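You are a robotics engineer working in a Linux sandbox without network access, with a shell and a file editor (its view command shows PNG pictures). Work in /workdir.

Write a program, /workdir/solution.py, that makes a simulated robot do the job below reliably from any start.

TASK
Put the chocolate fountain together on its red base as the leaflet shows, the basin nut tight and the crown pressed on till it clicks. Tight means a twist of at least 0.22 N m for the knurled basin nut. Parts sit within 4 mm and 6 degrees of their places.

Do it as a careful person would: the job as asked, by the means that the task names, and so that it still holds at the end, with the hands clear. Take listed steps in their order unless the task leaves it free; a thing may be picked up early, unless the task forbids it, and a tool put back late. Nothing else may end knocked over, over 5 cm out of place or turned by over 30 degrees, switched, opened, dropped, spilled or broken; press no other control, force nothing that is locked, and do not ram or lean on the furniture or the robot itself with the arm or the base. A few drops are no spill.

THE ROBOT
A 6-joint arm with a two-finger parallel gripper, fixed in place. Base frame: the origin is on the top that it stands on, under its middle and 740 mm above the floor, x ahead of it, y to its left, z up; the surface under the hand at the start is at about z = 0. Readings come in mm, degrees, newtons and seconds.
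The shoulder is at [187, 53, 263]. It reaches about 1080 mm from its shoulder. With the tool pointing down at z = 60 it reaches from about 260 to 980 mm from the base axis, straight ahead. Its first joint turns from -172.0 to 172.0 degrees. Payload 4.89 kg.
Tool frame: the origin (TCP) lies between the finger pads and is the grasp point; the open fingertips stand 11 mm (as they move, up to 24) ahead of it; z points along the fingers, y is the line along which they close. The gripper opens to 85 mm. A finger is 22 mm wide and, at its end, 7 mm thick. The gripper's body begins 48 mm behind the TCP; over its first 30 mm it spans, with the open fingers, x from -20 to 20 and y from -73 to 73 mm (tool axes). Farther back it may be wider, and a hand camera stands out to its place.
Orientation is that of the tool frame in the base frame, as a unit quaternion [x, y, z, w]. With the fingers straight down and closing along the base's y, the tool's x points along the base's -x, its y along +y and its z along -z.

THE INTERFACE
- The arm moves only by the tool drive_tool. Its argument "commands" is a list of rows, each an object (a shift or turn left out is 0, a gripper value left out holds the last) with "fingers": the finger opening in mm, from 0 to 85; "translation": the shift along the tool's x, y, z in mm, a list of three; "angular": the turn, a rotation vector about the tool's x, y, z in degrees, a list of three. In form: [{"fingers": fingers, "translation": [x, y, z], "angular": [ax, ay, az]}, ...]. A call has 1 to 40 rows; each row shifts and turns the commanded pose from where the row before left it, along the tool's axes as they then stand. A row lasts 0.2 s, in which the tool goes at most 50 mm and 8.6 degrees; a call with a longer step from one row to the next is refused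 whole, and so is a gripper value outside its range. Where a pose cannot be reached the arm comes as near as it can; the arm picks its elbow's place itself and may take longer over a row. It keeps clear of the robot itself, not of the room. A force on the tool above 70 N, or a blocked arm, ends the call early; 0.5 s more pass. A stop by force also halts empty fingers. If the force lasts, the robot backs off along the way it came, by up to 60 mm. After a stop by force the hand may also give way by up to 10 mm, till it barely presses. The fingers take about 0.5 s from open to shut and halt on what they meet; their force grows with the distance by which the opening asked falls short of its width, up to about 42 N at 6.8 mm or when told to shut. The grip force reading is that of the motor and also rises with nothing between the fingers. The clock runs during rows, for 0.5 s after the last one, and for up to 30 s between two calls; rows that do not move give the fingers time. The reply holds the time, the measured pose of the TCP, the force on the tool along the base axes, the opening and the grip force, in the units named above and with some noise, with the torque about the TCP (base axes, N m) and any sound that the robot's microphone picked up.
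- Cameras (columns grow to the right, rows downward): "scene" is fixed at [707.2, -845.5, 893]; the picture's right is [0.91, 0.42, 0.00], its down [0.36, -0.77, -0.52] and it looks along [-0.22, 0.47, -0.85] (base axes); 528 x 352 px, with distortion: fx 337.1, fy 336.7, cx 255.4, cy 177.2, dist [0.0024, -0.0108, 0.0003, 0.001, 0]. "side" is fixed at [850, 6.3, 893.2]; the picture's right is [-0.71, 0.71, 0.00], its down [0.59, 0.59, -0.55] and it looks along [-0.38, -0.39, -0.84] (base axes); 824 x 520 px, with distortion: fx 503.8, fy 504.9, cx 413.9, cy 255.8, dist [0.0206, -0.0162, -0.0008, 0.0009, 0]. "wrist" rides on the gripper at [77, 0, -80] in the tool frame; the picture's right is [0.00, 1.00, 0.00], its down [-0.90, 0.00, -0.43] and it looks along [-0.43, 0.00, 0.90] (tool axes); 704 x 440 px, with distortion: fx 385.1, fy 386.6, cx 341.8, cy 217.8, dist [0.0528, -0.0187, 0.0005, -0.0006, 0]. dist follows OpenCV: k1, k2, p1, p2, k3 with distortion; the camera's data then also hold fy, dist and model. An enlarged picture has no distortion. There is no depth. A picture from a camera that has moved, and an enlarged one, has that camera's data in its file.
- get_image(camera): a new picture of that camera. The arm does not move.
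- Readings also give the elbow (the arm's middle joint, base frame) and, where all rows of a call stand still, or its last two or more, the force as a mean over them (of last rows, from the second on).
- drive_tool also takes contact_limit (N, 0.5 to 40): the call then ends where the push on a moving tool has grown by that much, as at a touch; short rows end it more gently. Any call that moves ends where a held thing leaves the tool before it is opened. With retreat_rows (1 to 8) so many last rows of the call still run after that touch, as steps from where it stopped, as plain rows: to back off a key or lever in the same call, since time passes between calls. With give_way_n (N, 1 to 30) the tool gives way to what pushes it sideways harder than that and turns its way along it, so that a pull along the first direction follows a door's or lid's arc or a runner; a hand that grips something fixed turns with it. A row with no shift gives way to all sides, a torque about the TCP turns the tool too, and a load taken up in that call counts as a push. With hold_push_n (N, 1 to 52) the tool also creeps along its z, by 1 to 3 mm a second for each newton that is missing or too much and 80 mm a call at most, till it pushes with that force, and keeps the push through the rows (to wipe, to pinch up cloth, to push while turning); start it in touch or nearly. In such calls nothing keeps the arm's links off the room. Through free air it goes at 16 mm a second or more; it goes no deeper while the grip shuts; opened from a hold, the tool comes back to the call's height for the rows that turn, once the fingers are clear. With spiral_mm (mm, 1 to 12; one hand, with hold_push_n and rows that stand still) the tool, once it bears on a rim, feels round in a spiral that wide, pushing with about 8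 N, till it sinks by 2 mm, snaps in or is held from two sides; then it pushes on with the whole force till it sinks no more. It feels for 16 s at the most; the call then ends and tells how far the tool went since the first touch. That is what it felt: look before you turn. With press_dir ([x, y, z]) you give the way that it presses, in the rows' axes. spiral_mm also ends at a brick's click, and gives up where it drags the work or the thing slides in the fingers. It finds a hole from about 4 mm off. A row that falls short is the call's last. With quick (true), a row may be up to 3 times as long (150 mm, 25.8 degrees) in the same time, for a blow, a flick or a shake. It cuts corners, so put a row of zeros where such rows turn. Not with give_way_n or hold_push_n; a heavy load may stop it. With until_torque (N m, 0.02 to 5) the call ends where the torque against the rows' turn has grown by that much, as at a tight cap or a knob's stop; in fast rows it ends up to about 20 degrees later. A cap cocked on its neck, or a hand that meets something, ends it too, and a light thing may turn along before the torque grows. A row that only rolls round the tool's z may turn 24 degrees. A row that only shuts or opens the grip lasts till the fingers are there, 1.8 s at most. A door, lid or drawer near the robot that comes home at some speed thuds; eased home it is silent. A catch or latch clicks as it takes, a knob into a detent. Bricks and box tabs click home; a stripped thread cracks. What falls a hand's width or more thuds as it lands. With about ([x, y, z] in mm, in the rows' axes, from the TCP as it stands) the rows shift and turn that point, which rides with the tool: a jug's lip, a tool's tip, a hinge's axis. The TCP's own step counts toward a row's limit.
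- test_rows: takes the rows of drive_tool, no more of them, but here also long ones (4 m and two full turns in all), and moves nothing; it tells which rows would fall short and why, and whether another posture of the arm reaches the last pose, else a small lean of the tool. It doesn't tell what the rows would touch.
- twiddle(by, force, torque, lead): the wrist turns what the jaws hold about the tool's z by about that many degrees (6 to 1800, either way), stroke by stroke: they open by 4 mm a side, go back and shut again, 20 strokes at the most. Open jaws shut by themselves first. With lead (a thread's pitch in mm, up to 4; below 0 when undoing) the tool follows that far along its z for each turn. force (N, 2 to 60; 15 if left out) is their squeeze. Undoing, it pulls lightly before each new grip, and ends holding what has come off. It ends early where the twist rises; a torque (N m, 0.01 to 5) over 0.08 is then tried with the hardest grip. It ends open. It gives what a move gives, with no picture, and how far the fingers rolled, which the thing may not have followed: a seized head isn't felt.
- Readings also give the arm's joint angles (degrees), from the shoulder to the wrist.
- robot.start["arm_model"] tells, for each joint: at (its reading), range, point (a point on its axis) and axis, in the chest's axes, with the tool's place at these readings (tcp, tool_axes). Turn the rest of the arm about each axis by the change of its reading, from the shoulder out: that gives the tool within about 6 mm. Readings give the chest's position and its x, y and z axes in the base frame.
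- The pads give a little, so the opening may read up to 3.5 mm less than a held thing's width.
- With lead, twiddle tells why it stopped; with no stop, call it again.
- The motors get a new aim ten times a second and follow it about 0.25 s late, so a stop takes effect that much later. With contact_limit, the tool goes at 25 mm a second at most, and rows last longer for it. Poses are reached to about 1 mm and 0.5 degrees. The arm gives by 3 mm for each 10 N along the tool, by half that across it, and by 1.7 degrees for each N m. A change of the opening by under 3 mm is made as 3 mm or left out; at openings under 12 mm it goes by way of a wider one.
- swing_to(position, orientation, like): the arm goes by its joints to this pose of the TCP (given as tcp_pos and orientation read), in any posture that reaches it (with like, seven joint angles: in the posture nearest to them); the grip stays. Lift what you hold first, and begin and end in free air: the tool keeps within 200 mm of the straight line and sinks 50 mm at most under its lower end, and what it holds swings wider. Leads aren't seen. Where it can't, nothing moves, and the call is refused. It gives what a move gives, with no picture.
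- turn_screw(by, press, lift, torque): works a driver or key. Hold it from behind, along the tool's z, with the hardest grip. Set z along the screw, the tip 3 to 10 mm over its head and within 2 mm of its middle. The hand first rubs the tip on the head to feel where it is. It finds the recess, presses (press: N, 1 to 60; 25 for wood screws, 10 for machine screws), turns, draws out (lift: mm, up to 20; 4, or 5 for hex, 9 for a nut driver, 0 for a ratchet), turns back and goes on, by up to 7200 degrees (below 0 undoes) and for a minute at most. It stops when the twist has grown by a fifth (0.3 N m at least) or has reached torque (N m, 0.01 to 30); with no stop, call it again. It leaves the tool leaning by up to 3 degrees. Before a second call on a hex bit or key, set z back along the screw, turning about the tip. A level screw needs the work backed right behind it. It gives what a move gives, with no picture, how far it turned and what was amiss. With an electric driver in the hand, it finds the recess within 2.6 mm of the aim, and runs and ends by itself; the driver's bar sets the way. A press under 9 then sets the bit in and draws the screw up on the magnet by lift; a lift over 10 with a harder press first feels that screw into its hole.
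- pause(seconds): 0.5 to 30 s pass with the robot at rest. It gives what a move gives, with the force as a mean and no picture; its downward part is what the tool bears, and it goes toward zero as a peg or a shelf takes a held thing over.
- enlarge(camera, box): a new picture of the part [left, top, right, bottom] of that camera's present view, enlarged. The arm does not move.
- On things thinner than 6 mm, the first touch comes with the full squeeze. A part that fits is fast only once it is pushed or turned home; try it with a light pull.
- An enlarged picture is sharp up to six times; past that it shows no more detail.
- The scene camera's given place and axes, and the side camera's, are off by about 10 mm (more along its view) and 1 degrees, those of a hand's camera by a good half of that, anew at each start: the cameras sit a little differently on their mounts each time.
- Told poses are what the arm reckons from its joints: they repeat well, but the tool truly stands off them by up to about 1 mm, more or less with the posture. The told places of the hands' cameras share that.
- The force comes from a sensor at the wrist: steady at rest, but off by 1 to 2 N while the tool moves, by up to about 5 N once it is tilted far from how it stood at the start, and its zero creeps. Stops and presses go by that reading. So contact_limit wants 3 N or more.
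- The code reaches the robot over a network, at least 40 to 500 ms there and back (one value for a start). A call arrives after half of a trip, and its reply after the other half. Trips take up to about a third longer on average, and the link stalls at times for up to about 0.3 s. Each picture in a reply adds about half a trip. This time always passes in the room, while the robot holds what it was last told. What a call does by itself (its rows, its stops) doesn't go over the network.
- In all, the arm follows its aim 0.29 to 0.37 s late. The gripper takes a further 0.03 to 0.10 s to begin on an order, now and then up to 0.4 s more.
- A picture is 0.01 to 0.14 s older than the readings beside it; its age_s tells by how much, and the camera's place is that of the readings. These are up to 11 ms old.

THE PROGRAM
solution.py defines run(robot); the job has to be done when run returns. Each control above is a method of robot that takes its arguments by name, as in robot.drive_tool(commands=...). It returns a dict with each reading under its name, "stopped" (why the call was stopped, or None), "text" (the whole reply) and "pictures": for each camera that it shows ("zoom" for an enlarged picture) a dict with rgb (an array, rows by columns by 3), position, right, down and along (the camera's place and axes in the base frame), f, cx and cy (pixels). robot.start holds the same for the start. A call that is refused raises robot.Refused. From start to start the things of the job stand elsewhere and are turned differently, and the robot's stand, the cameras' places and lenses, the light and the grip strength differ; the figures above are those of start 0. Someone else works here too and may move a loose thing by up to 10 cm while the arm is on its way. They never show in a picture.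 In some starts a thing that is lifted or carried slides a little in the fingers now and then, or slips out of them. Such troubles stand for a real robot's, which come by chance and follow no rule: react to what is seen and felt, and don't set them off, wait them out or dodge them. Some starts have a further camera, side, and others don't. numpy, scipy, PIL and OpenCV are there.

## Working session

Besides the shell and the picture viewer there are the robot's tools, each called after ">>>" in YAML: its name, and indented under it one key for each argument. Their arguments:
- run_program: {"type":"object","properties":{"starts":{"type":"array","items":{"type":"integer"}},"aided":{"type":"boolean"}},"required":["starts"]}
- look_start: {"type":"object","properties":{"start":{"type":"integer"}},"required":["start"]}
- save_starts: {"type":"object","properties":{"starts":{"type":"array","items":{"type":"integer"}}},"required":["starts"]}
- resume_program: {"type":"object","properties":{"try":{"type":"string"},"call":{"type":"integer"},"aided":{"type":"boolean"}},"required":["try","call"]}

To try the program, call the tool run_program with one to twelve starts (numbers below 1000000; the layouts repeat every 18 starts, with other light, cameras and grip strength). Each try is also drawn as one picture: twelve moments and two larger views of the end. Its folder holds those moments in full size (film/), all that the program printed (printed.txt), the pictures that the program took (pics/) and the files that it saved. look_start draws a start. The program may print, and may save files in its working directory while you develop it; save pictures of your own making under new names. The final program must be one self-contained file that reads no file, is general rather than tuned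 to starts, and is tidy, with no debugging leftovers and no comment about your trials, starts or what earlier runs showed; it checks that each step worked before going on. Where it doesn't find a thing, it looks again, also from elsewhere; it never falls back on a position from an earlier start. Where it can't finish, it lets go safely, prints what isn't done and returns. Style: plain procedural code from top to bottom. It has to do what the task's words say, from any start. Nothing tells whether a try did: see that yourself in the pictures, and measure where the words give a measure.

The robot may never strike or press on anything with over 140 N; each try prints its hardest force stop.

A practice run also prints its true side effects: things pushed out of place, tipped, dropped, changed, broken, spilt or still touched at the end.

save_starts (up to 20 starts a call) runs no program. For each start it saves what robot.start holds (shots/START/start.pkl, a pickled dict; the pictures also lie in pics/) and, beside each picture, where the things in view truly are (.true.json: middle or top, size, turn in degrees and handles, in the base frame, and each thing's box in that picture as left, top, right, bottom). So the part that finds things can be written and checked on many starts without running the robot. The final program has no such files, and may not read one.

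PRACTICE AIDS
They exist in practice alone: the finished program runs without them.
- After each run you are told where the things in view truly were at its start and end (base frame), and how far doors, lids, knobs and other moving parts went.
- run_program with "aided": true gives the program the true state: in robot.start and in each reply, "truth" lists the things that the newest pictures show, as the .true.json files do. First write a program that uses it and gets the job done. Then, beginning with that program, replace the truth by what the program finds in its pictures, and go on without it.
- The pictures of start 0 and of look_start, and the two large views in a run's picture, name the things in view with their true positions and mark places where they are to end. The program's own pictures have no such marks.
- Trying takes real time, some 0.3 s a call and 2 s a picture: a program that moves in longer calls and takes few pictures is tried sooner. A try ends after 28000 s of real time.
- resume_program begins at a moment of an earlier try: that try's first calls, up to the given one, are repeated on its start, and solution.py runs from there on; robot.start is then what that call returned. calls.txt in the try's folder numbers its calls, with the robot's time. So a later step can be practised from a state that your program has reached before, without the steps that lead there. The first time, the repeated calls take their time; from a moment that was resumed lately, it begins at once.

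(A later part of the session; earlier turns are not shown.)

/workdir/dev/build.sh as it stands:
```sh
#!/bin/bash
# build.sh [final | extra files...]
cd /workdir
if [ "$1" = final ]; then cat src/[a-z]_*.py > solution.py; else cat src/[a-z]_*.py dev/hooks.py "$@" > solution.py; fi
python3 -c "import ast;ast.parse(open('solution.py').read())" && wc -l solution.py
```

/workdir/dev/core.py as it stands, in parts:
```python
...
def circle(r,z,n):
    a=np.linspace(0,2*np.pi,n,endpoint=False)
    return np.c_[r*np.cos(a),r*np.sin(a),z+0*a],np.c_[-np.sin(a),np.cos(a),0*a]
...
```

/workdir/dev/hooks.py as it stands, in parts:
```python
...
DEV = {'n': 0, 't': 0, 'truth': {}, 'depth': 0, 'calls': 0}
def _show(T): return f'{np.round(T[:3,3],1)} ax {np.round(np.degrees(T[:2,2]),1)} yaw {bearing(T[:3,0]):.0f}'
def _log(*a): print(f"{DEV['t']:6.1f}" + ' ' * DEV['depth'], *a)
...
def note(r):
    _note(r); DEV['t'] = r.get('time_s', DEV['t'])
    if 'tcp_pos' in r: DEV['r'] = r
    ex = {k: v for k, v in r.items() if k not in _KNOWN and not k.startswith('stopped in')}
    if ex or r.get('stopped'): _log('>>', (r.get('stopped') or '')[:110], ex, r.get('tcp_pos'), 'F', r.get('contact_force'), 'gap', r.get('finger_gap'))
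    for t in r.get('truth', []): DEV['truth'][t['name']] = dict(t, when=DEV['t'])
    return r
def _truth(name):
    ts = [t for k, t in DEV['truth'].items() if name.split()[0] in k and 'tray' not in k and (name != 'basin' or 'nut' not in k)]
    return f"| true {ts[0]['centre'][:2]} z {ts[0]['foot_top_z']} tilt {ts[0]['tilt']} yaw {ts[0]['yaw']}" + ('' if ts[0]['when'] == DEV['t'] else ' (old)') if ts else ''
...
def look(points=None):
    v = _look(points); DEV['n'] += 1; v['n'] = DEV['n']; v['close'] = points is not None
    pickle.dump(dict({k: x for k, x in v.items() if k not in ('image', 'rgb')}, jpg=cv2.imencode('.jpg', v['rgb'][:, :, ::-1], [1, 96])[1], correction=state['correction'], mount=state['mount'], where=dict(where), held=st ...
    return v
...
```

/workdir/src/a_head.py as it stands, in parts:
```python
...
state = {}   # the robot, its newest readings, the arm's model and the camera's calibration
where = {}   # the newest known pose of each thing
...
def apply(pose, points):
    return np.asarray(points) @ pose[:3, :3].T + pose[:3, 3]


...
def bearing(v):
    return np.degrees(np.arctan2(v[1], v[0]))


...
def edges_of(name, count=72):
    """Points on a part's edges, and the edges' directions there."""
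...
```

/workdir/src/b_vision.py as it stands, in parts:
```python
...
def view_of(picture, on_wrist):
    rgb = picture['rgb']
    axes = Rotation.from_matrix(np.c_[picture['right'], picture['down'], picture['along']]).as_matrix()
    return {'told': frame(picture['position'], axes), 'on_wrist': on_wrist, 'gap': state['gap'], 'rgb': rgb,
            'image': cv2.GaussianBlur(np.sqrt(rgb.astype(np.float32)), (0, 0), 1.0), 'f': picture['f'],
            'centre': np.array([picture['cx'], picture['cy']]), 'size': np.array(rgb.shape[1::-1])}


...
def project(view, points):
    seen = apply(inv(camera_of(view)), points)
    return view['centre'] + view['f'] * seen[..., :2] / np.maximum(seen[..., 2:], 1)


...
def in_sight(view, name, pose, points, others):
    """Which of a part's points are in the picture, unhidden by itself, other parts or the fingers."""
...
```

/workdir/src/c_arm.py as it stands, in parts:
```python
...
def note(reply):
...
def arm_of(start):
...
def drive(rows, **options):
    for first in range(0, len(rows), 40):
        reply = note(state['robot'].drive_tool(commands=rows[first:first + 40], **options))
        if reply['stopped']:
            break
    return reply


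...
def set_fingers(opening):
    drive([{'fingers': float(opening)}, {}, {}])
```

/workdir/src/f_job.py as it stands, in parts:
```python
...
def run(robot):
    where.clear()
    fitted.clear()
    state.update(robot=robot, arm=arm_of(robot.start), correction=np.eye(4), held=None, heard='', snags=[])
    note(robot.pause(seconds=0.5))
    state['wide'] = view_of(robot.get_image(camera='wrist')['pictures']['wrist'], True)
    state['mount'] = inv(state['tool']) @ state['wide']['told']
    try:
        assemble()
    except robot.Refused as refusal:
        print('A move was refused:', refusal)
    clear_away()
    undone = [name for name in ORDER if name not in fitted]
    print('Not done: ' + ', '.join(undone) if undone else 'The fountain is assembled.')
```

```bash
cd /workdir; sed -i "s/and not k.startswith('stopped in')/and not k.startswith('stopped in') and 'times; it has' not in k/" dev/hooks.py; grep -v 'times; it has' runs/013_start0/printed.txt | cut -c1-210 | head -230
```

```text
   3.3 find_base
   7.3  travel True [ 379. -400.  312.] room 212 j [-62.   7. 102. 104.  99. -62.] gap 85.3
  13.4  travel True [ 431. -380.  197.] room 100 j [-60.  14. 113. 127.  90.  69.] gap 85.3
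  17.1  travel True [ 404. -348.  251.] room 155 j [-61.   4. 116. 120.  90.  18.] gap 85.3
  21.5  travel True [ 387. -405.  197.] room 100 j [-66.  12. 115. 128.  90. -77.] gap 85.3
  25.2  travel True [ 407. -394.  160.] room 67 j [-63.  17. 117. 133.  90. -25.] gap 85.3
  25.2  v2 base q 0.91 [ 426.1 -400.7    3.7] ax [0. 0.] yaw -0 d [12.6 -0.6  3.7] | true [423.0, -399.0] z [0.0, 95.0] tilt 0 yaw 68.0
  25.2  v3 base q 0.90 [ 424.6 -398.6    3.5] ax [0. 0.] yaw -0 d [11.   1.5  3.5] | true [423.0, -399.0] z [0.0, 95.0] tilt 0 yaw 68.0
  25.2  v4 base q 0.87 [ 421.  -398.3    3.4] ax [-0.  0.] yaw -0 d [7.5 1.8 3.4] | true [423.0, -399.0] z [0.0, 95.0] tilt 0 yaw 68.0
  25.2  v5 base q 0.86 [ 423.6 -397.4    3.8] ax [0. 0.] yaw -0 d [10.1  2.8  3.8] | true [423.0, -399.0] z [0.0, 95.0] tilt 0 yaw 68.0
  25.2  cal [-5.  -0.1  4.2] [-0.   0.6 -0.5] q 0.92 [ 423.1 -400.4    0. ] ax [0. 0.] yaw 0 mount [ 76.8  -0.5 -80. ] leaflet [ 258.9 -447.4   10.5] ax [48.3 -8.2] yaw 80 | true [423.0, -399.0] z [0.0, 95.0] t
  25.2 = find_base True
  25.2 search ['tower', 'basin', 'large tier', 'medium tier', 'small tier', 'auger', 'crown', 'nut']
  31.5  travel True [ 409. -103.  312.] room 217 j [-34. -13. 119.  98.  95. -33.] gap 85.3
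  31.5  v7 tower q 0.21 [473.1 -49.2  -3. ] ax [-0.4 -0.2] yaw -0 d [ 1.9  0.5 -0.9] | true [381.0, -734.0] z [4.0, 139.0] tilt 0 yaw 86.0
  31.5  v8 tower q 0.17 [392.4 -74.1  -3.3] ax [-1.2 -0.8] yaw -0 d [ 2.2  1.8 -5.1] | true [381.0, -734.0] z [4.0, 139.0] tilt 0 yaw 86.0
  31.5  v9 basin q 0.24 [ 533.  -190.1   12.8] ax [0.2 0.9] yaw -0 d [-2.4  1.2  4.9] | true [518.0, -663.0] z [4.0, 39.0] tilt 0 yaw 86.0
  31.5  v10 large tier q 1.00 [398.  -68.2   4.2] ax [-0.  0.] yaw 0 d [0.1 0.1 0.6] | true [398.0, -67.0] z [4.0, 34.0] tilt 0 yaw 91.0
  31.5  v11 medium tier q 0.99 [ 530.4 -185.     4.6] ax [-0.1 -0. ] yaw -0 d [-0.6  0.6  1.4] | true [530.0, -184.0] z [4.0, 34.0] tilt 0 yaw 91.0
  31.5  v12 small tier q 1.00 [515.9 -28.5   4.5] ax [-0.1 -0. ] yaw -0 d [0.1 0.3 0.2] | true [516.0, -27.0] z [4.0, 34.0] tilt 0 yaw -79.0
  31.5  v13 auger q 0.23 [ 407.9 -198.5    0.3] ax [-0.5  0.8] yaw 16 d [ 0.7 -0.5  0.3] | true [381.0, -648.0] z [4.0, 114.0] tilt 0 yaw 86.0
  31.5  v14 auger q 0.16 [350.1 -88.1   6.3] ax [0.5 0. ] yaw 60 d [-1.1  1.6  2.1] | true [381.0, -648.0] z [4.0, 114.0] tilt 0 yaw 86.0
  31.5  v15 crown q 1.00 [ 413.1 -205.8    3.9] ax [-0.1 -0. ] yaw -0 d [0.1 0.4 0.4] | true [413.0, -205.0] z [4.0, 25.0] tilt 0 yaw -68.0
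  31.5  v16 nut q 0.31 [ 525.7 -184.7   11.7] ax [ 0.1 -0.3] yaw 0 d [-3.5 -0.4  5.8] | true [394.0, -569.0] z [4.0, 21.0] tilt 0 yaw 86.0
  31.5  v17 nut q 0.26 [ 413.1 -202.    -0.8] ax [-0.  0.] yaw 0 d [ 0.   0.2 -0.3] | true [394.0, -569.0] z [4.0, 21.0] tilt 0 yaw 86.0
  48.7  travel True [ 438. -653.  312.] room 172 j [-67.  40.  54.  90.  99. -67.] gap 85.3
  48.7  v19 tower q 0.99 [ 380.6 -734.5    4.7] ax [-0. -0.] yaw -0 d [0.2 0.3 0.5] | true [381.0, -734.0] z [4.0, 139.0] tilt 0 yaw 86.0
  48.7  v20 basin q 0.97 [ 517.5 -663.5    4.4] ax [-0.1 -0.1] yaw -0 d [ 0.1  0.2 -0.3] | true [518.0, -663.0] z [4.0, 39.0] tilt 0 yaw 86.0
  48.7  v21 auger q 0.53 [ 379.7 -650.     8.2] ax [0.2 0.3] yaw 151 d [-0.1 -0.4  2.8] | true [381.0, -648.0] z [4.0, 114.0] tilt 0 yaw 86.0
  48.7  v22 nut q 1.00 [ 393.4 -569.9    3.8] ax [0.  0.1] yaw -0 d [ 0.1 -0.   2. ] | true [394.0, -569.0] z [4.0, 21.0] tilt 0 yaw 86.0
  48.7 = search []
  48.7 fit_part basin
  48.7  take basin
  59.6   travel True [ 576. -562.   84.] room 31 j [-47.  52.  81. 146. 125. -21.] gap 15.8
  59.6   v23 basin q 0.87 [ 517.7 -664.6    4.6] ax [ 0. -0.] yaw 0 d [ 0.2 -1.1  0.2] | true [518.0, -663.0] z [4.0, 39.0] tilt 0 yaw 86.0
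  64.9   v24 basin q 0.88 [ 517.7 -664.4    4.6] ax [0.1 0. ] yaw -0 d [0.1 0.2 0.1] | true [518.0, -663.0] z [4.0, 39.0] tilt 0 yaw 86.0
  66.9   v25 basin q 0.91 [ 517.6 -664.3    4.8] ax [ 0. -0.] yaw -0 d [-0.1  0.1  0.2] | true [518.0, -663.0] z [4.0, 39.0] tilt 0 yaw 86.0
  71.5   v26 basin q 0.88 [ 518.5 -665.1   39. ] ax [ 2.4 -1.4] yaw 0 d [ 0.7 -1.1 -1.6] | true [520.0, -664.0] z [33.0, 79.0] tilt 3 yaw 90.0
  71.5  = take True
  71.5  line_up basin
  77.3   travel True [ 476. -366.  160.] room 25 j [-40.  27. 111. 137. 127.   6.] gap 4.3
  77.3   v27 basin q 0.93 [ 416.4 -429.5  119.4] ax [-0.1  0. ] yaw -15 d [ 0.6 -0.3 -0.1] | true [417.0, -428.0] z [119.0, 154.0] tilt 0 yaw 75.0
  77.3   v28 base q 0.91 [ 423.  -400.8    0.4] ax [-0.  -0.1] yaw -0 d [-0.  -0.4  0.4] | true [423.0, -399.0] z [0.0, 95.0] tilt 0 yaw 68.0
  80.6   v29 basin q 0.88 [ 423.1 -401.2   99.2] ax [-0.1  0.1] yaw -15 d [ 0.3 -0.2 -0.2] | true [423.0, -399.0] z [99.0, 134.0] tilt 0 yaw 75.0
  80.6  = line_up True
  80.6  slide_on basin
  85.7   >> stopped in row 17: the force on the tool changed by as much as was asked; the commanded pose now lies on the r {} [482.2, -337.8, 100.8] F [0.9, -0.4, 2.0] gap 4.3
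  85.7   v30 basin q 0.69 [ 422.9 -401.6   60.5] ax [0.1 0.2] yaw -15 d [ 0.5 -0.   0.1] | true [423.0, -400.0] z [60.0, 96.0] tilt 0 yaw 75.0
  85.7  = slide_on True
  90.0  is_home basin
  90.0   v31 basin q 0.84 [ 422.9 -401.6   60.2] ax [-0.1  0. ] yaw 0 d [-0.  -0.1 -0.3] | true [423.0, -400.0] z [60.0, 95.0] tilt 0 yaw 75.0
  90.0  = is_home True
  90.0 = fit_part True
  90.0 fit_part nut
  90.0  take nut
  96.7   travel True [ 393. -570.   85.] room 27 j [-71.  38.  96. 134.  90. -26.] gap 58.7
  96.7   v32 nut q 0.92 [ 393.9 -570.4    3.9] ax [-0.1  0.1] yaw 0 d [ 0.4 -0.4  0.1] | true [394.0, -569.0] z [4.0, 21.0] tilt 0 yaw 86.0
 101.8   v33 nut q 0.97 [ 393.8 -570.4    4.4] ax [0.  0.1] yaw 0 d [-0.   0.   0.5] | true [394.0, -569.0] z [4.0, 21.0] tilt 0 yaw 86.0
 106.5   v34 nut q 0.98 [ 393.4 -571.1   39.6] ax [0.2 0.3] yaw -0 d [ 0.  -0.3  0.2] | true [394.0, -570.0] z [39.0, 57.0] tilt 0 yaw 86.0
 106.5  = take True
 106.5  line_up nut
 111.2   travel True [ 445. -422.  147.] room 26 j [-62.  23. 110. 132.  90. -17.] gap 40.7
 111.2   v35 nut q 0.95 [ 443.7 -421.8  120.1] ax [-0.1 -0.2] yaw 0 d [ 0.4  0.4 -0.1] | true [444.0, -421.0] z [120.0, 137.0] tilt 0 yaw 89.0
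 111.2   v36 basin q 0.98 [ 422.8 -401.    59.7] ax [0.  0.3] yaw 0 d [-0.2 -0.1 -0.3] | true [423.0, -400.0] z [60.0, 95.0] tilt 0 yaw 75.0
 114.6   v37 nut q 0.90 [ 422.7 -401.   100.3] ax [-0.3  0.2] yaw -0 d [ 0.8 -0.   0. ] | true [423.0, -400.0] z [100.0, 117.0] tilt 0 yaw 89.0
 114.6  = line_up True
 114.6  slide_on nut
 118.3   v38 nut q 0.94 [ 422.7 -400.3   76.1] ax [0. 0.] yaw -0 d [0.1 0.2 0.3] | true [423.0, -399.0] z [76.0, 93.0] tilt 0 yaw 89.0
 118.3  = slide_on True
 122.6  screw_nut
 122.6   v39 nut q 0.83 [ 423.2 -400.5   75.9] ax [-0.   0.1] yaw -0 d [ 0.4 -0.2 -0.1] | true [423.0, -399.0] z [76.0, 93.0] tilt 0 yaw 89.0
 169.3   >>  {'fingers rolled': 720.0, 'strokes': 5} [422.7, -399.0, 98.3] F [0.1, -0.1, -0.3] gap 60.8
 169.3   v40 nut q 0.94 [ 422.9 -399.5   72.1] ax [0.1 0.2] yaw 0 d [-0.2  1.   0.2] | true [423.0, -399.0] z [72.0, 89.0] tilt 0 yaw 91.0
 219.7   >>  {'fingers rolled': 720.0, 'strokes': 5} [421.7, -397.2, 94.2] F [0.3, -0.2, 0.1] gap 60.5
 219.7   v41 nut q 0.94 [ 422.6 -398.6   67.6] ax [0.1 0.2] yaw -0 d [-0.3  1.  -0.5] | true [423.0, -398.0] z [68.0, 85.0] tilt 0 yaw 91.0
 222.6   >>  {'out of reach, approached as far as the arm can': 'row 7 (row 7: joint 6 at its end (1 is at the shoulder); short by 1.0 mm and 8.0 degrees)'} [420.0, -398.2, 93.9] F [0.4, 0.2, 0.0] gap 60.5
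 286.3   >>  {'fingers rolled': 720.0, 'strokes': 6} [421.3, -396.6, 90.9] F [0.1, 0.2, -0.2] gap 61.6
 286.3   v42 nut q 0.93 [ 421.4 -397.4   64.1] ax [ 0. -0.] yaw -0 d [-1.2  1.2 -0.2] | true [422.0, -396.0] z [64.0, 81.0] tilt 0 yaw 89.0
 302.2   >> the twist at the wrist rose to the torque asked for {'fingers rolled': 0.0, 'strokes': 2} [421.7, -396.6, 90.8] F [-0.2, 0.0, 0.0] gap 60.8
 304.1  = screw_nut True
 304.1  is_home nut
 304.1   v43 nut q 0.87 [ 421.6 -397.2   63.8] ax [-0.  0.] yaw 0 d [ 0.2  0.2 -0.5] | true [422.0, -396.0] z [64.0, 81.0] tilt 0 yaw 80.0
 304.1  = is_home True
 304.1 = fit_part True
 304.1 fit_part auger
 304.1  take auger
 310.4   travel True [ 380. -650.  167.] room 29 j [-75.  39.  79. 118.  90. -16.] gap 37.4
 310.4   v44 auger q 0.68 [ 380.2 -649.2    7.1] ax [-0.   0.1] yaw 140 d [ 0.5  0.7 -1.1] | true [381.0, -648.0] z [4.0, 114.0] tilt 0 yaw 86.0
 315.8   v45 auger q 0.73 [ 379.9 -649.3    5.5] ax [ 0.1 -0.1] yaw 118 d [-0.3 -0.1 -1.6] | true [381.0, -648.0] z [4.0, 114.0] tilt 0 yaw 86.0
 320.3   v46 auger q 0.74 [ 380.  -649.4   39.6] ax [-0.2 -0.5] yaw 111 d [ 0.8 -0.2 -0.8] | true [380.0, -649.0] z [39.0, 149.0] tilt 0 yaw 86.0
 320.3  = take True
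 320.3  line_up auger
 325.0   travel True [ 427. -426.  226.] room 30 j [-63.  15. 106. 122.  91.  17.] gap 20.9
 325.0   v47 auger q 0.74 [ 426.8 -428.1  120. ] ax [0.1 0.5] yaw 83 d [ 0.6 -0.4 -0.1] | true [427.0, -426.0] z [120.0, 230.0] tilt 1 yaw 65.0
 325.0   v48 nut q 0.88 [ 421.4 -397.3   63.8] ax [-0.  0.] yaw 0 d [-0.   0.1 -0.5] | true [422.0, -396.0] z [64.0, 81.0] tilt 0 yaw 80.0
 325.0   peg_yaw
 325.0   = peg_yaw 69.0
 328.9   v50 auger q 0.72 [ 422.3 -397.4   99.9] ax [-0.1  0.1] yaw 61 d [ 1.1 -0.4 -0.2] | true [422.0, -396.0] z [100.0, 210.0] tilt 0 yaw 50.0
 331.1   v51 auger q 0.73 [ 420.6 -396.4   99. ] ax [ 0.1 -0.3] yaw 61 d [ 0.8 -0.3 -0.4] | true [421.0, -396.0] z [100.0, 210.0] tilt 0 yaw 59.0
 333.4   v52 auger q 0.75 [ 421.4 -398.2  100.5] ax [-0.1  0.3] yaw 68 d [ 0.7 -0.  -0.1] | true [422.0, -397.0] z [101.0, 211.0] tilt 0 yaw 67.0
 335.3   v53 auger q 0.78 [ 421.7 -396.3  100.6] ax [ 0.1 -0.1] yaw 69 d [ 0.8 -0.   0. ] | true [422.0, -395.0] z [101.0, 211.0] tilt 0 yaw 68.0
 337.9   travel True [ 429. -426.  227.] room 30 j [-63.  15. 106. 121.  90.  14.] gap 20.9
 337.9   v54 auger q 0.77 [ 427.8 -426.7  120.2] ax [ 0.1 -0.1] yaw 70 d [ 0.6 -0.2 -0. ] | true [428.0, -426.0] z [121.0, 231.0] tilt 0 yaw 68.0
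 337.9   v55 nut q 0.87 [ 421.2 -397.2   63.8] ax [-0.  0.] yaw 0 d [-0.2  0.1 -0.5] | true [422.0, -396.0] z [64.0, 81.0] tilt 0 yaw 80.0
 337.9   peg_yaw
 337.9   = peg_yaw 68.0
 341.7   v57 auger q 0.76 [ 421.1 -397.4  100.4] ax [ 0.1 -0.1] yaw 67 d [ 0.7 -0.2  0.1] | true [422.0, -396.0] z [101.0, 211.0] tilt 0 yaw 66.0
 341.7  = line_up True
 341.7  slide_on auger
 345.1   v58 auger q 0.78 [ 421.1 -397.4   81.4] ax [ 0.1 -0.1] yaw 68 d [ 0.9 -0.2  0. ] | true [422.0, -396.0] z [82.0, 192.0] tilt 0 yaw 66.0
 345.1  = slide_on True
 350.0  is_home auger
 350.0   v59 auger q 0.80 [ 421.1 -397.4   81.7] ax [-0.1  0.2] yaw 68 d [-0.1 -0.   0.3] | true [421.0, -396.0] z [82.0, 192.0] tilt 0 yaw 66.0
 350.0  = is_home True
 350.0 = fit_part True
 350.0 fit_part tower
 350.0  take tower
 356.5   travel True [ 381. -735.  193.] room 33 j [-76.  48.  59. 107.  90.  59.] gap 49.3
 356.5   v60 tower q 0.99 [ 380.4 -734.6    4.4] ax [-0.   0.1] yaw 0 d [-0.2 -0.  -0.3] | true [381.0, -734.0] z [4.0, 139.0] tilt 0 yaw 86.0
 361.9   v61 tower q 0.97 [ 380.5 -734.3    4.6] ax [-0.   0.1] yaw 0 d [0.1 0.3 0.2] | true [381.0, -734.0] z [4.0, 139.0] tilt 0 yaw 86.0
 366.4   v62 tower q 0.98 [ 380.3 -733.9   39.6] ax [ 0.1 -0.1] yaw 0 d [ 1.4 -0.9 -0.4] | true [381.0, -733.0] z [39.0, 174.0] tilt 0 yaw 86.0
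 366.4  = take True
 366.4  line_up tower
 371.1   travel True [ 426. -427.  350.] room 25 j [-63.   9.  95. 103.  90.  19.] gap 31.3
 371.1   v63 tower q 0.97 [ 425.5 -426.5  215.6] ax [0.2 0. ] yaw 53 d [ 0.7  0.  -0.3] | true [426.0, -426.0] z [215.0, 351.0] tilt 0 yaw 139.0
 371.1   v64 nut q 0.88 [ 421.3 -397.5   63.3] ax [ 0. -0.] yaw 68 d [ 0.1 -0.2 -1. ] | true [422.0, -396.0] z [64.0, 81.0] tilt 0 yaw 80.0
 374.5   v65 tower q 0.97 [ 422.  -397.1  197. ] ax [-0.2 -0.2] yaw 53 d [ 0.9  0.  -0.3] | true [422.0, -396.0] z [197.0, 332.0] tilt 0 yaw 140.0
 376.6   v66 tower q 0.97 [ 420.6 -397.4  197.5] ax [0.3 0. ] yaw 53 d [ 0.8 -0.2  0.2] | true [421.0, -397.0] z [197.0, 332.0] tilt 0 yaw 140.0
 378.6   v67 tower q 0.96 [ 422.2 -398.   196.9] ax [-0.3  0.3] yaw 53 d [0.7 0.1 0.2] | true [422.0, -397.0] z [196.0, 332.0] tilt 0 yaw 139.0
 380.6   v68 tower q 0.97 [ 420.6 -397.4  196.6] ax [0.4 0. ] yaw 53 d [ 1.2 -0.  -0.2] | true [421.0, -397.0] z [196.0, 332.0] tilt 0 yaw 140.0
 380.6  = line_up True
 380.6  slide_on tower
 394.0   >> stopped in row 15: the force on the tool changed by as much as was asked; the commanded pose now lies on the r {} [421.4, -396.8, 200.6] F [0.0, 0.1, 0.4] gap 31.0
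 395.5   >> stopped in row 3: the force on the tool changed by as much as was asked; the commanded pose now lies on the ro {} [421.4, -396.9, 200.6] F [0.1, 0.4, 0.8] gap 31.0
 395.5   v69 tower q 0.96 [ 420.8 -397.    64.5] ax [ 0.2 -0. ] yaw 53 d [ 1.  -0.3 -2.9] | true [421.0, -396.0] z [64.0, 199.0] tilt 0 yaw 143.0
 395.5  = slide_on True
 399.8  is_home tower
 399.8   v70 tower q 0.93 [ 420.9 -397.4   64.3] ax [-0.   0.1] yaw 68 d [ 0.2 -0.5 -0.2] | true [421.0, -396.0] z [64.0, 199.0] tilt 0 yaw 143.0
 399.8  = is_home True
 399.8 = fit_part True
 399.8 fit_part large tier
 399.8  take large tier
 406.6   travel True [401. -74. 100.] room 47 j [-42.  16. 127. 110.  80.  15.] gap 68.4
 406.6   v71 large tier q 1.00 [397.6 -67.9   4.3] ax [-0.1  0.1] yaw 0 d [-0.4  0.3  0.1] | true [398.0, -67.0] z [4.0, 34.0] tilt 0 yaw 91.0
 411.9   v72 large tier q 0.99 [397.6 -67.7   4.4] ax [-0.1  0.1] yaw 0 d [0.  0.2 0.1] | true [398.0, -67.0] z [4.0, 34.0] tilt 0 yaw 91.0
 416.4   v73 large tier q 0.98 [396.6 -67.7  39. ] ax [-0.   0.2] yaw -0 d [-0.4  0.2 -0.2] | true [397.0, -67.0] z [39.0, 69.0] tilt 0 yaw 91.0
 416.4  = take True
 416.4  line_up large tier
 423.0   travel True [ 418. -404.  266.] room 25 j [-75.  17.  98.  92.  63.  46.] gap 51.8
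 423.0   v74 large tier q 0.97 [ 421.7 -398.5  225.2] ax [0.1 0.1] yaw -67 d [ 0.9 -0.8  0.4] | true [422.0, -398.0] z [224.0, 255.0] tilt 0 yaw 24.0
 423.0   v75 tower q 0.84 [ 421.  -397.    64.3] ax [-0.   0.3] yaw 68 d [-0.3  0.5 -0.1] | true [421.0, -396.0] z [64.0, 199.0] tilt 0 yaw 143.0
 426.0   v76 large tier q 0.98 [ 420.8 -396.1  204.6] ax [0.  0.1] yaw -67 d [ 1.1 -0.6  0.2] | true [421.0, -396.0] z [204.0, 234.0] tilt 0 yaw 24.0
 426.0  = line_up True
 426.0  slide_on large tier
 437.8   >> stopped in row 6: the force on the tool changed by as much as was asked; the commanded pose now lies on the ro {} [416.4, -402.0, 135.8] F [-1.9, -0.3, 0.3] gap 51.8
 437.8   v77 large tier q 0.63 [ 420.8 -396.1   94.5] ax [-0.3  0.2] yaw -67 d [ 0.8 -0.3 -0.1] | true [421.0, -396.0] z [94.0, 125.0] tilt 0 yaw 24.0
 437.8  = slide_on True
 442.2  is_home large tier
 442.2   v78 large tier q 0.99 [ 421.  -396.5   94.6] ax [-0.   0.2] yaw -67 d [ 0.2 -0.4  0.2] | true [421.0, -396.0] z [94.0, 125.0] tilt 0 yaw 24.0
 442.2  = is_home True
 442.2 = fit_part True
 442.2 fit_part medium tier
 442.2  take medium tier
 448.8   travel True [ 530. -192.  102.] room 46 j [-49.  29. 108. 109.  68.  36.] gap 61.9
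 448.8   v79 medium tier q 1.00 [ 530.2 -184.7    4.4] ax [-0.1  0.1] yaw 0 d [-0.2  0.3 -0.3] | true [530.0, -184.0] z [4.0, 34.0] tilt 0 yaw 91.0
 454.2   v80 medium tier q 0.99 [ 530.2 -184.9    4.5] ax [-0.1  0.1] yaw 0 d [ 0.  -0.2  0.1] | true [530.0, -184.0] z [4.0, 34.0] tilt 0 yaw 91.0
 458.6   v81 medium tier q 1.00 [ 529.9 -184.2   39.2] ax [-0.   0.3] yaw 0 d [1.1 0.3 0.1] | true [530.0, -184.0] z [39.0, 69.0] tilt 0 yaw 91.0
 458.6  = take True
 458.6  line_up medium tier
 464.1   travel True [ 418. -402.  266.] room 25 j [-76.  16.  99.  91.  63.  46.] gap 46.1
 464.1   v82 medium tier q 0.95 [ 419.6 -397.5  224.7] ax [-0.6 -0.3] yaw -37 d [ 0.6 -1.5  0.7] | true [419.0, -397.0] z [223.0, 255.0] tilt 1 yaw 59.0
 464.1   v83 tower q 0.88 [ 421.2 -396.8   64.5] ax [-0.1  0.3] yaw 68 d [ 0.2 -0.5  0.1] | true [421.0, -396.0] z [64.0, 199.0] tilt 0 yaw 143.0
 467.2   v84 medium tier q 0.96 [ 420.5 -396.2  204.2] ax [-0.2 -0.3] yaw -38 d [ 0.8 -0.2  0.1] | true [421.0, -396.0] z [203.0, 234.0] tilt 1 yaw 58.0
 467.2  = line_up True
 467.2  slide_on medium tier
 475.1   v85 medium tier q 0.93 [ 421.5 -394.5  128.9] ax [-1.7 -3.7] yaw -38 d [1.5 1.1 1.7] | true [421.0, -396.0] z [126.0, 158.0] tilt 1 yaw 58.0
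 476.9   >> stopped in row 2: the force on the tool changed by as much as was asked; the commanded pose now lies on the ro {} [417.4, -400.5, 169.3] F [-1.9, 0.3, 0.7] gap 46.1
 476.9   v86 medium tier q 0.93 [ 421.6 -394.5  128.8] ax [-1.7 -3.7] yaw -38 d [ 0.9 -0.7  0.3] | true [421.0, -396.0] z [127.0, 158.0] tilt 1 yaw 58.0
 478.9   >> stopped in row 2: the force on the tool changed by as much as was asked; the commanded pose now lies on the ro {} [417.4, -400.5, 169.3] F [-2.3, 0.2, 0.5] gap 46.1
 478.9   v87 medium tier q 0.93 [ 421.5 -394.6  128.8] ax [-1.7 -3.7] yaw -38 d [ 0.9 -0.8  0.4] | true [421.0, -396.0] z [127.0, 158.0] tilt 1 yaw 58.0
 497.1   >>  {'the tool went since the first touch': [-0.3, 0.5, -0.3]} [417.1, -400.1, 169.0] F [0.3, -1.5, 5.1] gap 46.1
 498.4   >> stopped in row 2: the force on the tool changed by as much as was asked; the commanded pose now lies on the ro {} [417.0, -400.1, 169.0] F [-2.1, -0.1, 0.5] gap 46.1
 498.4   v88 medium tier q 0.88 [ 421.4 -394.1  128.8] ax [-2.1 -4.4] yaw -38 d [ 0.8 -0.5  0.8] | true [421.0, -396.0] z [125.0, 159.0] tilt 2 yaw 58.0
 500.4   >> stopped in row 2: the force on the tool changed by as much as was asked; the commanded pose now lies on the ro {} [417.0, -400.1, 169.0] F [-2.3, -0.1, -0.3] gap 46.1
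 500.4   v89 medium tier q 0.88 [ 421.4 -394.1  128.5] ax [-2.1 -4.5] yaw -38 d [ 1.  -0.9  0.3] | true [421.0, -396.0] z [125.0, 159.0] tilt 2 yaw 58.0
 505.5  = slide_on False
 505.5  line_up medium tier
 507.4   travel True [ 419. -400.  266.] room 25 j [-74.  14. 101.  96.  66.  48.] gap 46.1
 507.4   v90 medium tier q 0.97 [ 421.8 -398.9  223.8] ax [0.6 3.4] yaw -37 d [ 0.5 -2.4 -1.2] | true [422.0, -398.0] z [220.0, 257.0] tilt 3 yaw 59.0
 507.4   v91 tower q 0.93 [ 421.4 -395.8   64.2] ax [-0.   0.1] yaw 68 d [ 0.3  0.4 -0.2] | true [421.0, -395.0] z [64.0, 199.0] tilt 0 yaw 149.0
 510.3   v92 medium tier q 0.97 [ 420.9 -395.8  204.5] ax [-0.   0.4] yaw -37 d [ 1.2 -0.3  0.4] | true [421.0, -396.0] z [204.0, 234.0] tilt 0 yaw 59.0
 510.3  = line_up True
 510.3  slide_on medium tier
 518.5   v93 medium tier q 0.97 [ 422.  -393.3  128.4] ax [-2.1 -4.2] yaw -37 d [2.2 1.8 1.3] | true [421.0, -395.0] z [127.0, 157.0] tilt 0 yaw 59.0
 518.5  = slide_on True
 523.2  is_home medium tier
 523.2   v94 medium tier q 0.56 [ 422.6 -393.5  140.1] ax [ 0.9 -3.9] yaw 68 d [ 0.6 -0.2 11.7] | true [421.0, -395.0] z [127.0, 157.0] tilt 0 yaw 59.0
 523.2  = is_home False
 523.2  take medium tier
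 527.5   travel True [ 418. -401.  237.] room 22 j [-77.  16. 106. 101.  59.  60.] gap 61.9
 527.5   v95 medium tier q 0.56 [ 422.8 -395.9  142.8] ax [-2.3 -2.5] yaw 68 d [ 0.3 -2.5  2.8] | true [421.0, -395.0] z [127.0, 157.0] tilt 0 yaw 59.0
 532.6   v96 medium tier q 0.44 [ 421.3 -394.2  137.9] ax [-2.3 -1.8] yaw 68 d [-1.5  1.7 -4.9] | true [421.0, -395.0] z [127.0, 157.0] tilt 0 yaw 59.0
 535.2  = take False
 537.0  search ['medium tier']
 539.8   travel True [ 449. -352.  312.] room 110 j [-61.   6. 102. 104.  82.  59.] gap 85.3
 539.8   v98 medium tier q 0.22 [ 251.1 -320.8    9.7] ax [-0.   0.2] yaw 0 d [4.8 2.5 7.4] | true [421.0, -395.0] z [127.0, 157.0] tilt 0 yaw 59.0
 539.8   v99 medium tier q 0.47 [ 415.3 -210.9   13.8] ax [ 0.1 -0.4] yaw 0 d [ 1.2 -1.9  6.9] | true [421.0, -395.0] z [127.0, 157.0] tilt 0 yaw 59.0
 547.1   travel True [460. -53. 312.] room 255 j [-32. -12. 119. 102.  82.  58.] gap 85.3
 547.1   v101 medium tier q 0.21 [ 417.  -199.9   11.2] ax [0.4 0.4] yaw -0 d [-0.   2.1  4.8] | true [421.0, -395.0] z [127.0, 157.0] tilt 0 yaw 59.0
 547.1   v102 medium tier q 0.37 [515.9 -28.5   6.6] ax [-0.1  0.3] yaw 0 d [-0.6 -0.1  2.5] | true [421.0, -395.0] z [127.0, 157.0] tilt 0 yaw 59.0
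 555.2   travel True [ 464. -608.  312.] room 175 j [-66.  40.  53.  83.  91.  -6.] gap 85.3
 561.5   travel True [501. -92. 312.] room 265 j [-32.  -2. 110. 100.  86.  28.] gap 85.3
 561.5   v105 medium tier q 0.19 [ 417.8 -205.2    0.2] ax [ 0.2 -0.1] yaw 0 d [-0.2 -0.7 -1.6] | true [421.0, -395.0] z [127.0, 157.0] tilt 0 yaw 59.0
 561.5   v106 medium tier q 0.38 [516.  -29.    6.6] ax [-0.2  0.2] yaw 0 d [-0.5  0.   1.5] | true [421.0, -395.0] z [127.0, 157.0] tilt 0 yaw 59.0
 567.3   travel True [313. -87. 312.] room 112 j [-55. -34. 131.  89.  84.  34.] gap 85.3
 567.3   v108 medium tier q 0.20 [ 408.7 -204.5    5.3] ax [-1.   0.1] yaw 0 d [1.1 0.1 2.4] | true [421.0, -395.0] z [127.0, 157.0] tilt 0 yaw 59.0
 567.3   v109 medium tier q 0.27 [ 410.3 -197.2   -2.7] ax [ 0.2 -0.1] yaw -0 d [-0.7 -0.6 -2.3] | true [421.0, -395.0] z [127.0, 157.0] tilt 0 yaw 59.0
 572.8   travel True [ 206. -266.  312.] room 48 j [-95. -29. 130.  95.  82.  54.] gap 85.3
 572.8   v111 medium tier q 0.17 [   5.5 -458.4    3.9] ax [-0.4  0.5] yaw 0 d [ 2.4  1.8 -0.2] | true [421.0, -395.0] z [127.0, 157.0] tilt 0 yaw 59.0
 577.6   travel True [ 190. -461.  312.] room 52 j [-93.   2. 106.  99.  85.  27.] gap 85.3
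 577.6   v113 medium tier q 0.17 [ -34.1 -432.2    7.1] ax [-0.2  0.5] yaw 0 d [2.1 2.8 5. ] | true [421.0, -395.0] z [127.0, 157.0] tilt 0 yaw 59.0
 577.6   v114 medium tier q 0.15 [ -41.4 -437.7    6.7] ax [ 0.6 -0.2] yaw -0 d [ 1.6 -0.3  2. ] | true [421.0, -395.0] z [127.0, 157.0] tilt 0 yaw 59.0
 583.1   travel True [ 317. -604.  312.] room 166 j [-79.  28.  73.  90.  88.  10.] gap 85.3
 587.4   travel True [ 506. -609.  312.] room 174 j [-64.  44.  46.  80.  91.  -4.] gap 85.3
 591.8   travel True [ 637. -474.  312.] room 214 j [-49.  42.  49.  82.  94. -18.] gap 85.3
 596.1   travel True [ 635. -260.  312.] room 215 j [-36.  25.  77.  92.  91.  -6.] gap 85.3
 596.1   v119 medium tier q 0.14 [ 499.1 -484.7    3.2] ax [-0.2 -0.4] yaw 0 d [2.6 4.3 0.7] | true [421.0, -395.0] z [127.0, 157.0] tilt 0 yaw 59.0
 596.1  = search ['medium tier']
 596.1 = fit_part False
 596.1 clear_away
```

```bash
cd /workdir; cat > dev/lib.py <<'E'
import pickle,glob,time,sys,os
exec(''.join(open(f).read() for f in sorted(glob.glob('/workdir/src/[a-z]_*.py'))))
np.set_printoptions(suppress=True,precision=2,linewidth=200)
def rundir(r): return glob.glob(f'/workdir/runs/{int(r):03d}_*')[0]
def show(T): return f'{np.round(T[:3,3],1)} ax {np.round(np.degrees(T[:2,2]),1)} yaw {bearing(T[:3,0]):.0f}'
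def load(r,n):
    d=pickle.load(open(f'{rundir(r)}/v{n:03d}.pkl','rb')); rgb=cv2.imdecode(d['jpg'],1)[:,:,::-1].copy()
    state.update(gap=d['gap'],mount=d['mount'],correction=d['correction'],held=d['held'],grip=d['grip']); where.clear(); where.update(d['where'])
    T=d['told']; v=view_of(dict(rgb=rgb,position=T[:3,3],right=T[:3,0],down=T[:3,1],along=T[:3,2],f=d['f'],cx=d['centre'][0],cy=d['centre'][1]),True)
    state['tool']=T@inv(d['mount']); f=f'{rundir(r)}/m{n:03d}.pkl'
    return v,(pickle.load(open(f,'rb')) if os.path.exists(f) else None)
def draw(v,name=None,T=None,others=(),label='',gamma=1.0):
    im=(255*(v['rgb'][:,:,::-1]/255.)**gamma).astype(np.uint8)
    if name:
        p,t=edges_of(name); m=in_sight(v,name,T,p,others)
        for u in project(v,apply(T,p[m])): cv2.circle(im,(int(u[0]*16),int(u[1]*16)),20,(0,255,0),-1,cv2.LINE_AA,4)
    cv2.putText(im,label,(4,18),0,.6,(0,0,0),3); cv2.putText(im,label,(4,18),0,.6,(0,255,255),1); return im
def sheet(ims,cols,w,out='/tmp/m.png'):
    ims=[cv2.resize(i,(w,int(w*440/704)),interpolation=cv2.INTER_AREA) for i in ims]
    while len(ims)%cols: ims.append(ims[0]*0)
    cv2.imwrite(out,np.vstack([np.hstack(ims[i:i+cols]) for i in range(0,len(ims),cols)]))
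E
cat > dev/ov.py <<'E'
# ov.py cols width run:n,n,n ...
exec(open('/workdir/dev/lib.py').read())
ims=[]
for a in sys.argv[3:]:
    r,ns=a.split(':')
    for n in ns.split(','):
        v,m=load(r,int(n))
        ims.append(draw(v,m['name'],m['found'],m['others'],f"{r}:{n} {m['name']} {m['q']:.2f}") if m else draw(v,label=f'{r}:{n}'))
sheet(ims,int(sys.argv[1]),int(sys.argv[2]))
E
python3 dev/ov.py 2 704 13:77,85,93,94; grep -n turn runs/009_start0/printed.txt | cut -c1-200; grep -n -A1 turn runs/009_start0/printed.txt | grep yaw
```

```text
25:turn t 311.7 p [421.0, -398.1, 200.8] F [0.0, 0.0, 2.7] M [0.02, 0.05, 0.02] gap 20.5 41.9
27:turn t 313.3 p [421.6, -398.2, 200.8] F [0.1, -1.4, 2.5] M [0.01, 0.03, 0.02] gap 20.5 42.2
29:turn t 314.8 p [420.9, -397.8, 200.8] F [-0.3, -0.2, 2.7] M [0.06, -0.02, 0.02] gap 20.5 42.0
31:turn t 316.4 p [421.3, -397.9, 200.7] F [0.2, 0.2, 5.3] M [0.08, 0.01, 0.01] gap 20.5 42.1
33:turn t 317.9 p [421.2, -397.5, 199.7] F [0.0, 0.9, 0.7] M [0.07, -0.11, 0.01] gap 20.5 41.7
35:turn t 319.5 p [421.6, -397.2, 198.8] F [-0.3, 3.0, 3.4] M [0.36, -0.06, 0.02] gap 20.5 41.7
37:turn t 321.2 p [421.5, -397.2, 199.3] F [0.4, 2.5, 5.5] M [0.33, -0.09, 0.04] gap 20.5 41.5
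39:turn t 322.8 p [421.5, -397.5, 199.7] F [0.8, 1.6, 5.0] M [0.21, -0.09, 0.01] gap 20.5 41.8
26-[ 422.22 -399.39   94.6 ] ax [-0.09  0.2 ] yaw 13.3
28-[ 422.22 -399.88   94.6 ] ax [0.15 0.33] yaw 4.0
30-[ 421.48 -399.73   94.6 ] ax [0.08 0.39] yaw -4.7
32-[ 421.79 -400.07   94.51] ax [0.02 0.47] yaw -13.7
34-[ 421.93 -399.03   93.5 ] ax [-0.23  0.09] yaw -22.9
36-[ 421.91 -398.17   92.59] ax [-0.12 -0.23] yaw -31.8
38-[ 421.86 -398.56   93.09] ax [-0.26 -0.02] yaw -40.7
40-[ 421.37 -398.78   93.49] ax [-0.11 -0.04] yaw -49.5
```

View /tmp/m.png

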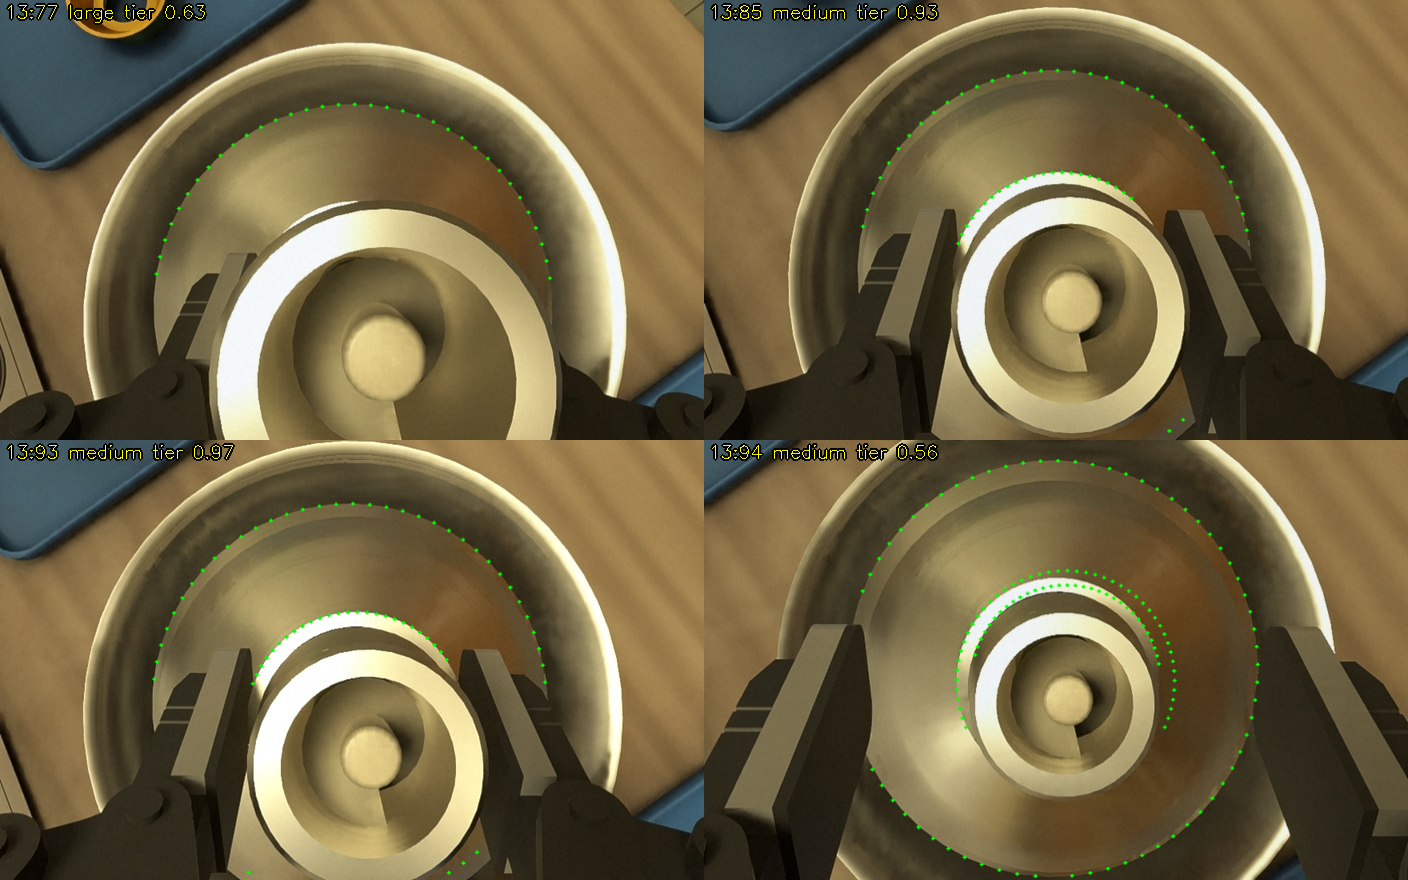

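```bash
cd /workdir; python3 dev/ov.py 2 900 13:21,44,45,57
```

```text
(no output)
```

View /tmp/m.png

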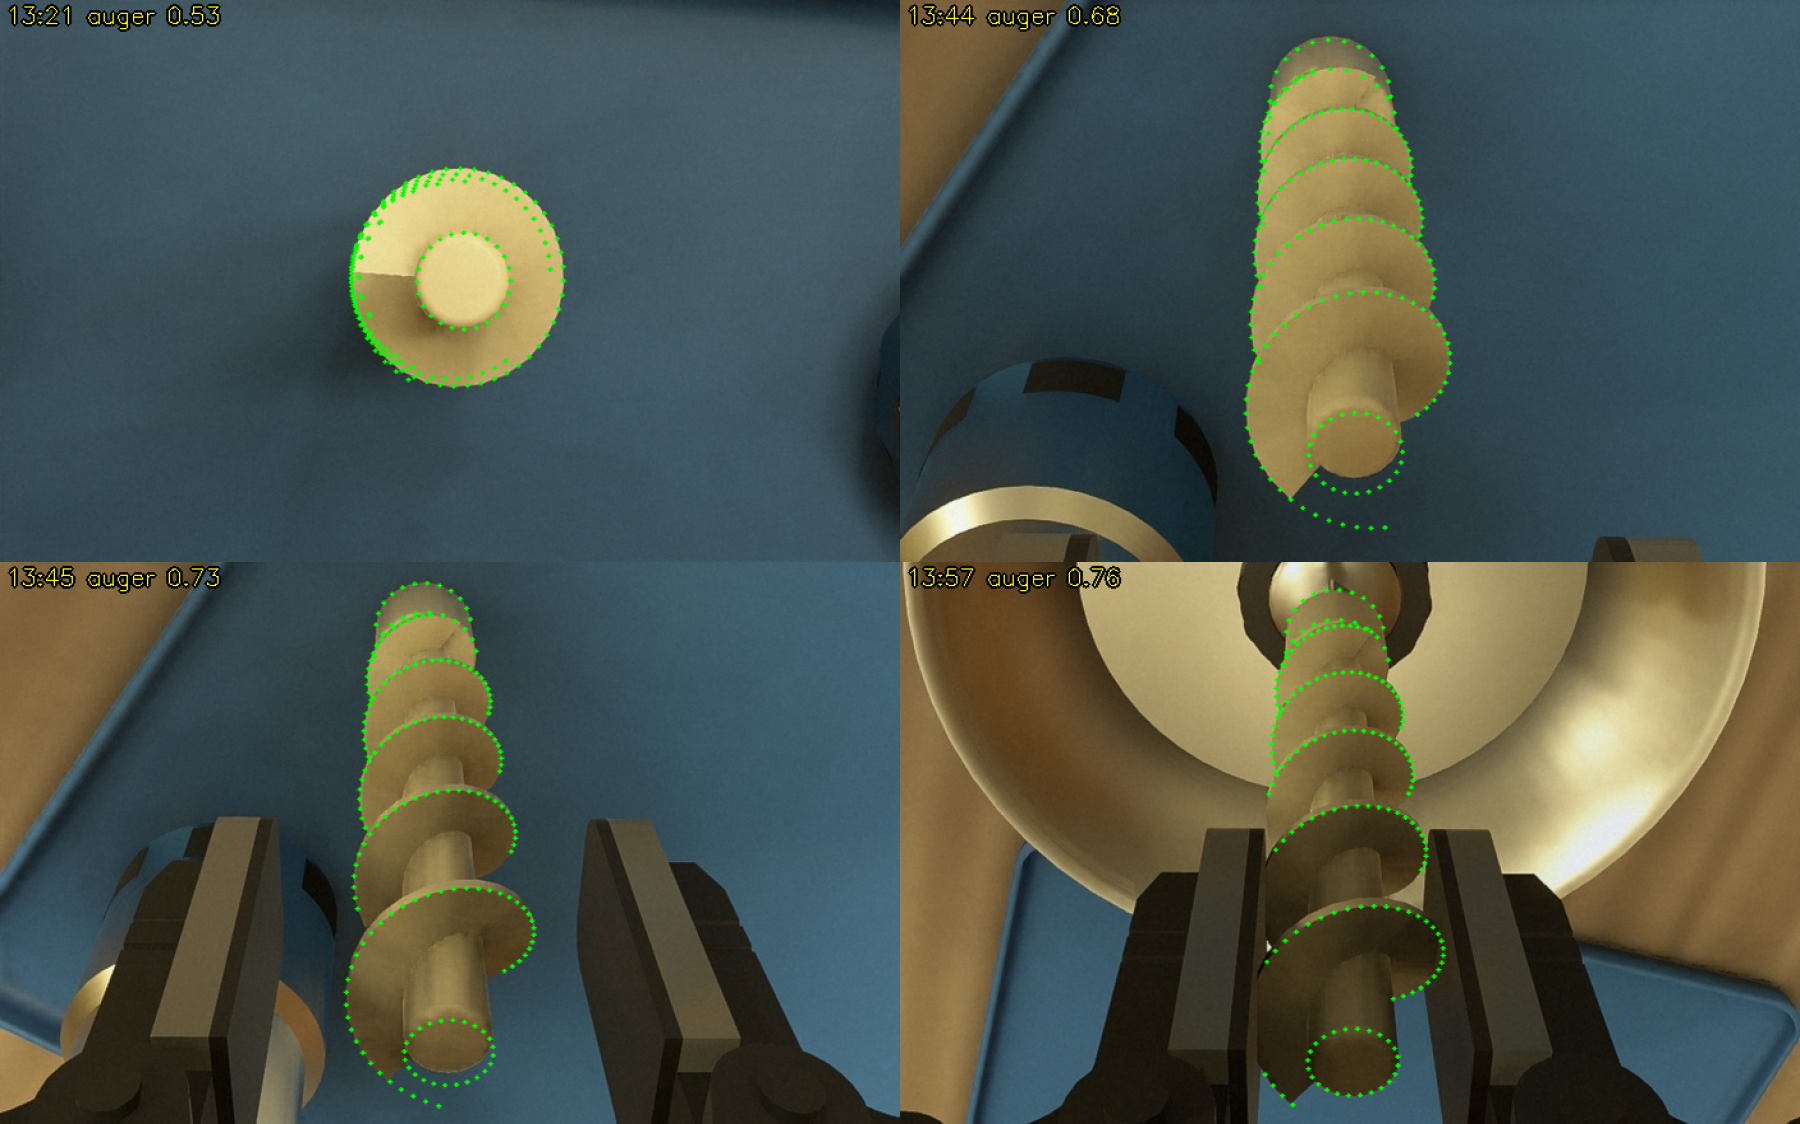

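```bash
cd /workdir; grep -n twiddle runs/013_start0/calls.txt; python3 - <<'E'
import pickle
d=pickle.load(open('/workdir/runs/013_start0/v043.pkl','rb')); s=pickle.load(open('/workdir/shots/0/start.pkl','rb'))
open('/workdir/dev/res0.py','w').write(f'''
def _resume(robot):
    st={ {k:s[k] for k in ('arm_model','chest position','chest axes')}!r}
    state.update(robot=robot, arm=arm_of(st), correction=np.array({d['correction'].tolist()}), mount=np.array({d['mount'].tolist()}), held=None, heard='', snags=[])
    note(robot.pause(seconds=0.5)); state['wide'] = view_of(robot.get_image(camera='wrist')['pictures']['wrist'], True)
''')
E
cat > dev/x1.py <<'E'
def run(robot):
    _resume(robot); np.set_printoptions(precision=2)
    def rd(tag):
        r=DEV['r']; look(); print(tag,'yaw',round(bearing(state['tool'][:3,1]),2),'M',r['ft_torque'],'F',r['contact_force'],r['stopped'] and r['stopped'][:50],r.get('heard'),_truth('nut'),_truth('base'))
    rd('open'); set_fingers(0); rd('shut')
    print(DEV['r']['text'])
    for k in range(12):
        drive([{'angular':[0,0,1.0]}]+[{}]*2); rd(f'step {k}')
        if abs(DEV['r']['ft_torque'][2])>0.9: break
    note(robot.pause(seconds=2)); rd('pause')
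    set_fingers(60); rd('open')
    set_fingers(0); rd('shut')
    drive([{'angular':[0,0,0.5]}]*20,until_torque=0.3); rd('until'); print(DEV['r']['text'])
E
dev/build.sh dev/res0.py dev/x1.py
```

```text
78:78 169.3 s twiddle
81:81 219.7 s twiddle
84:84 286.3 s twiddle
87:87 302.2 s twiddle
1053 solution.py
```

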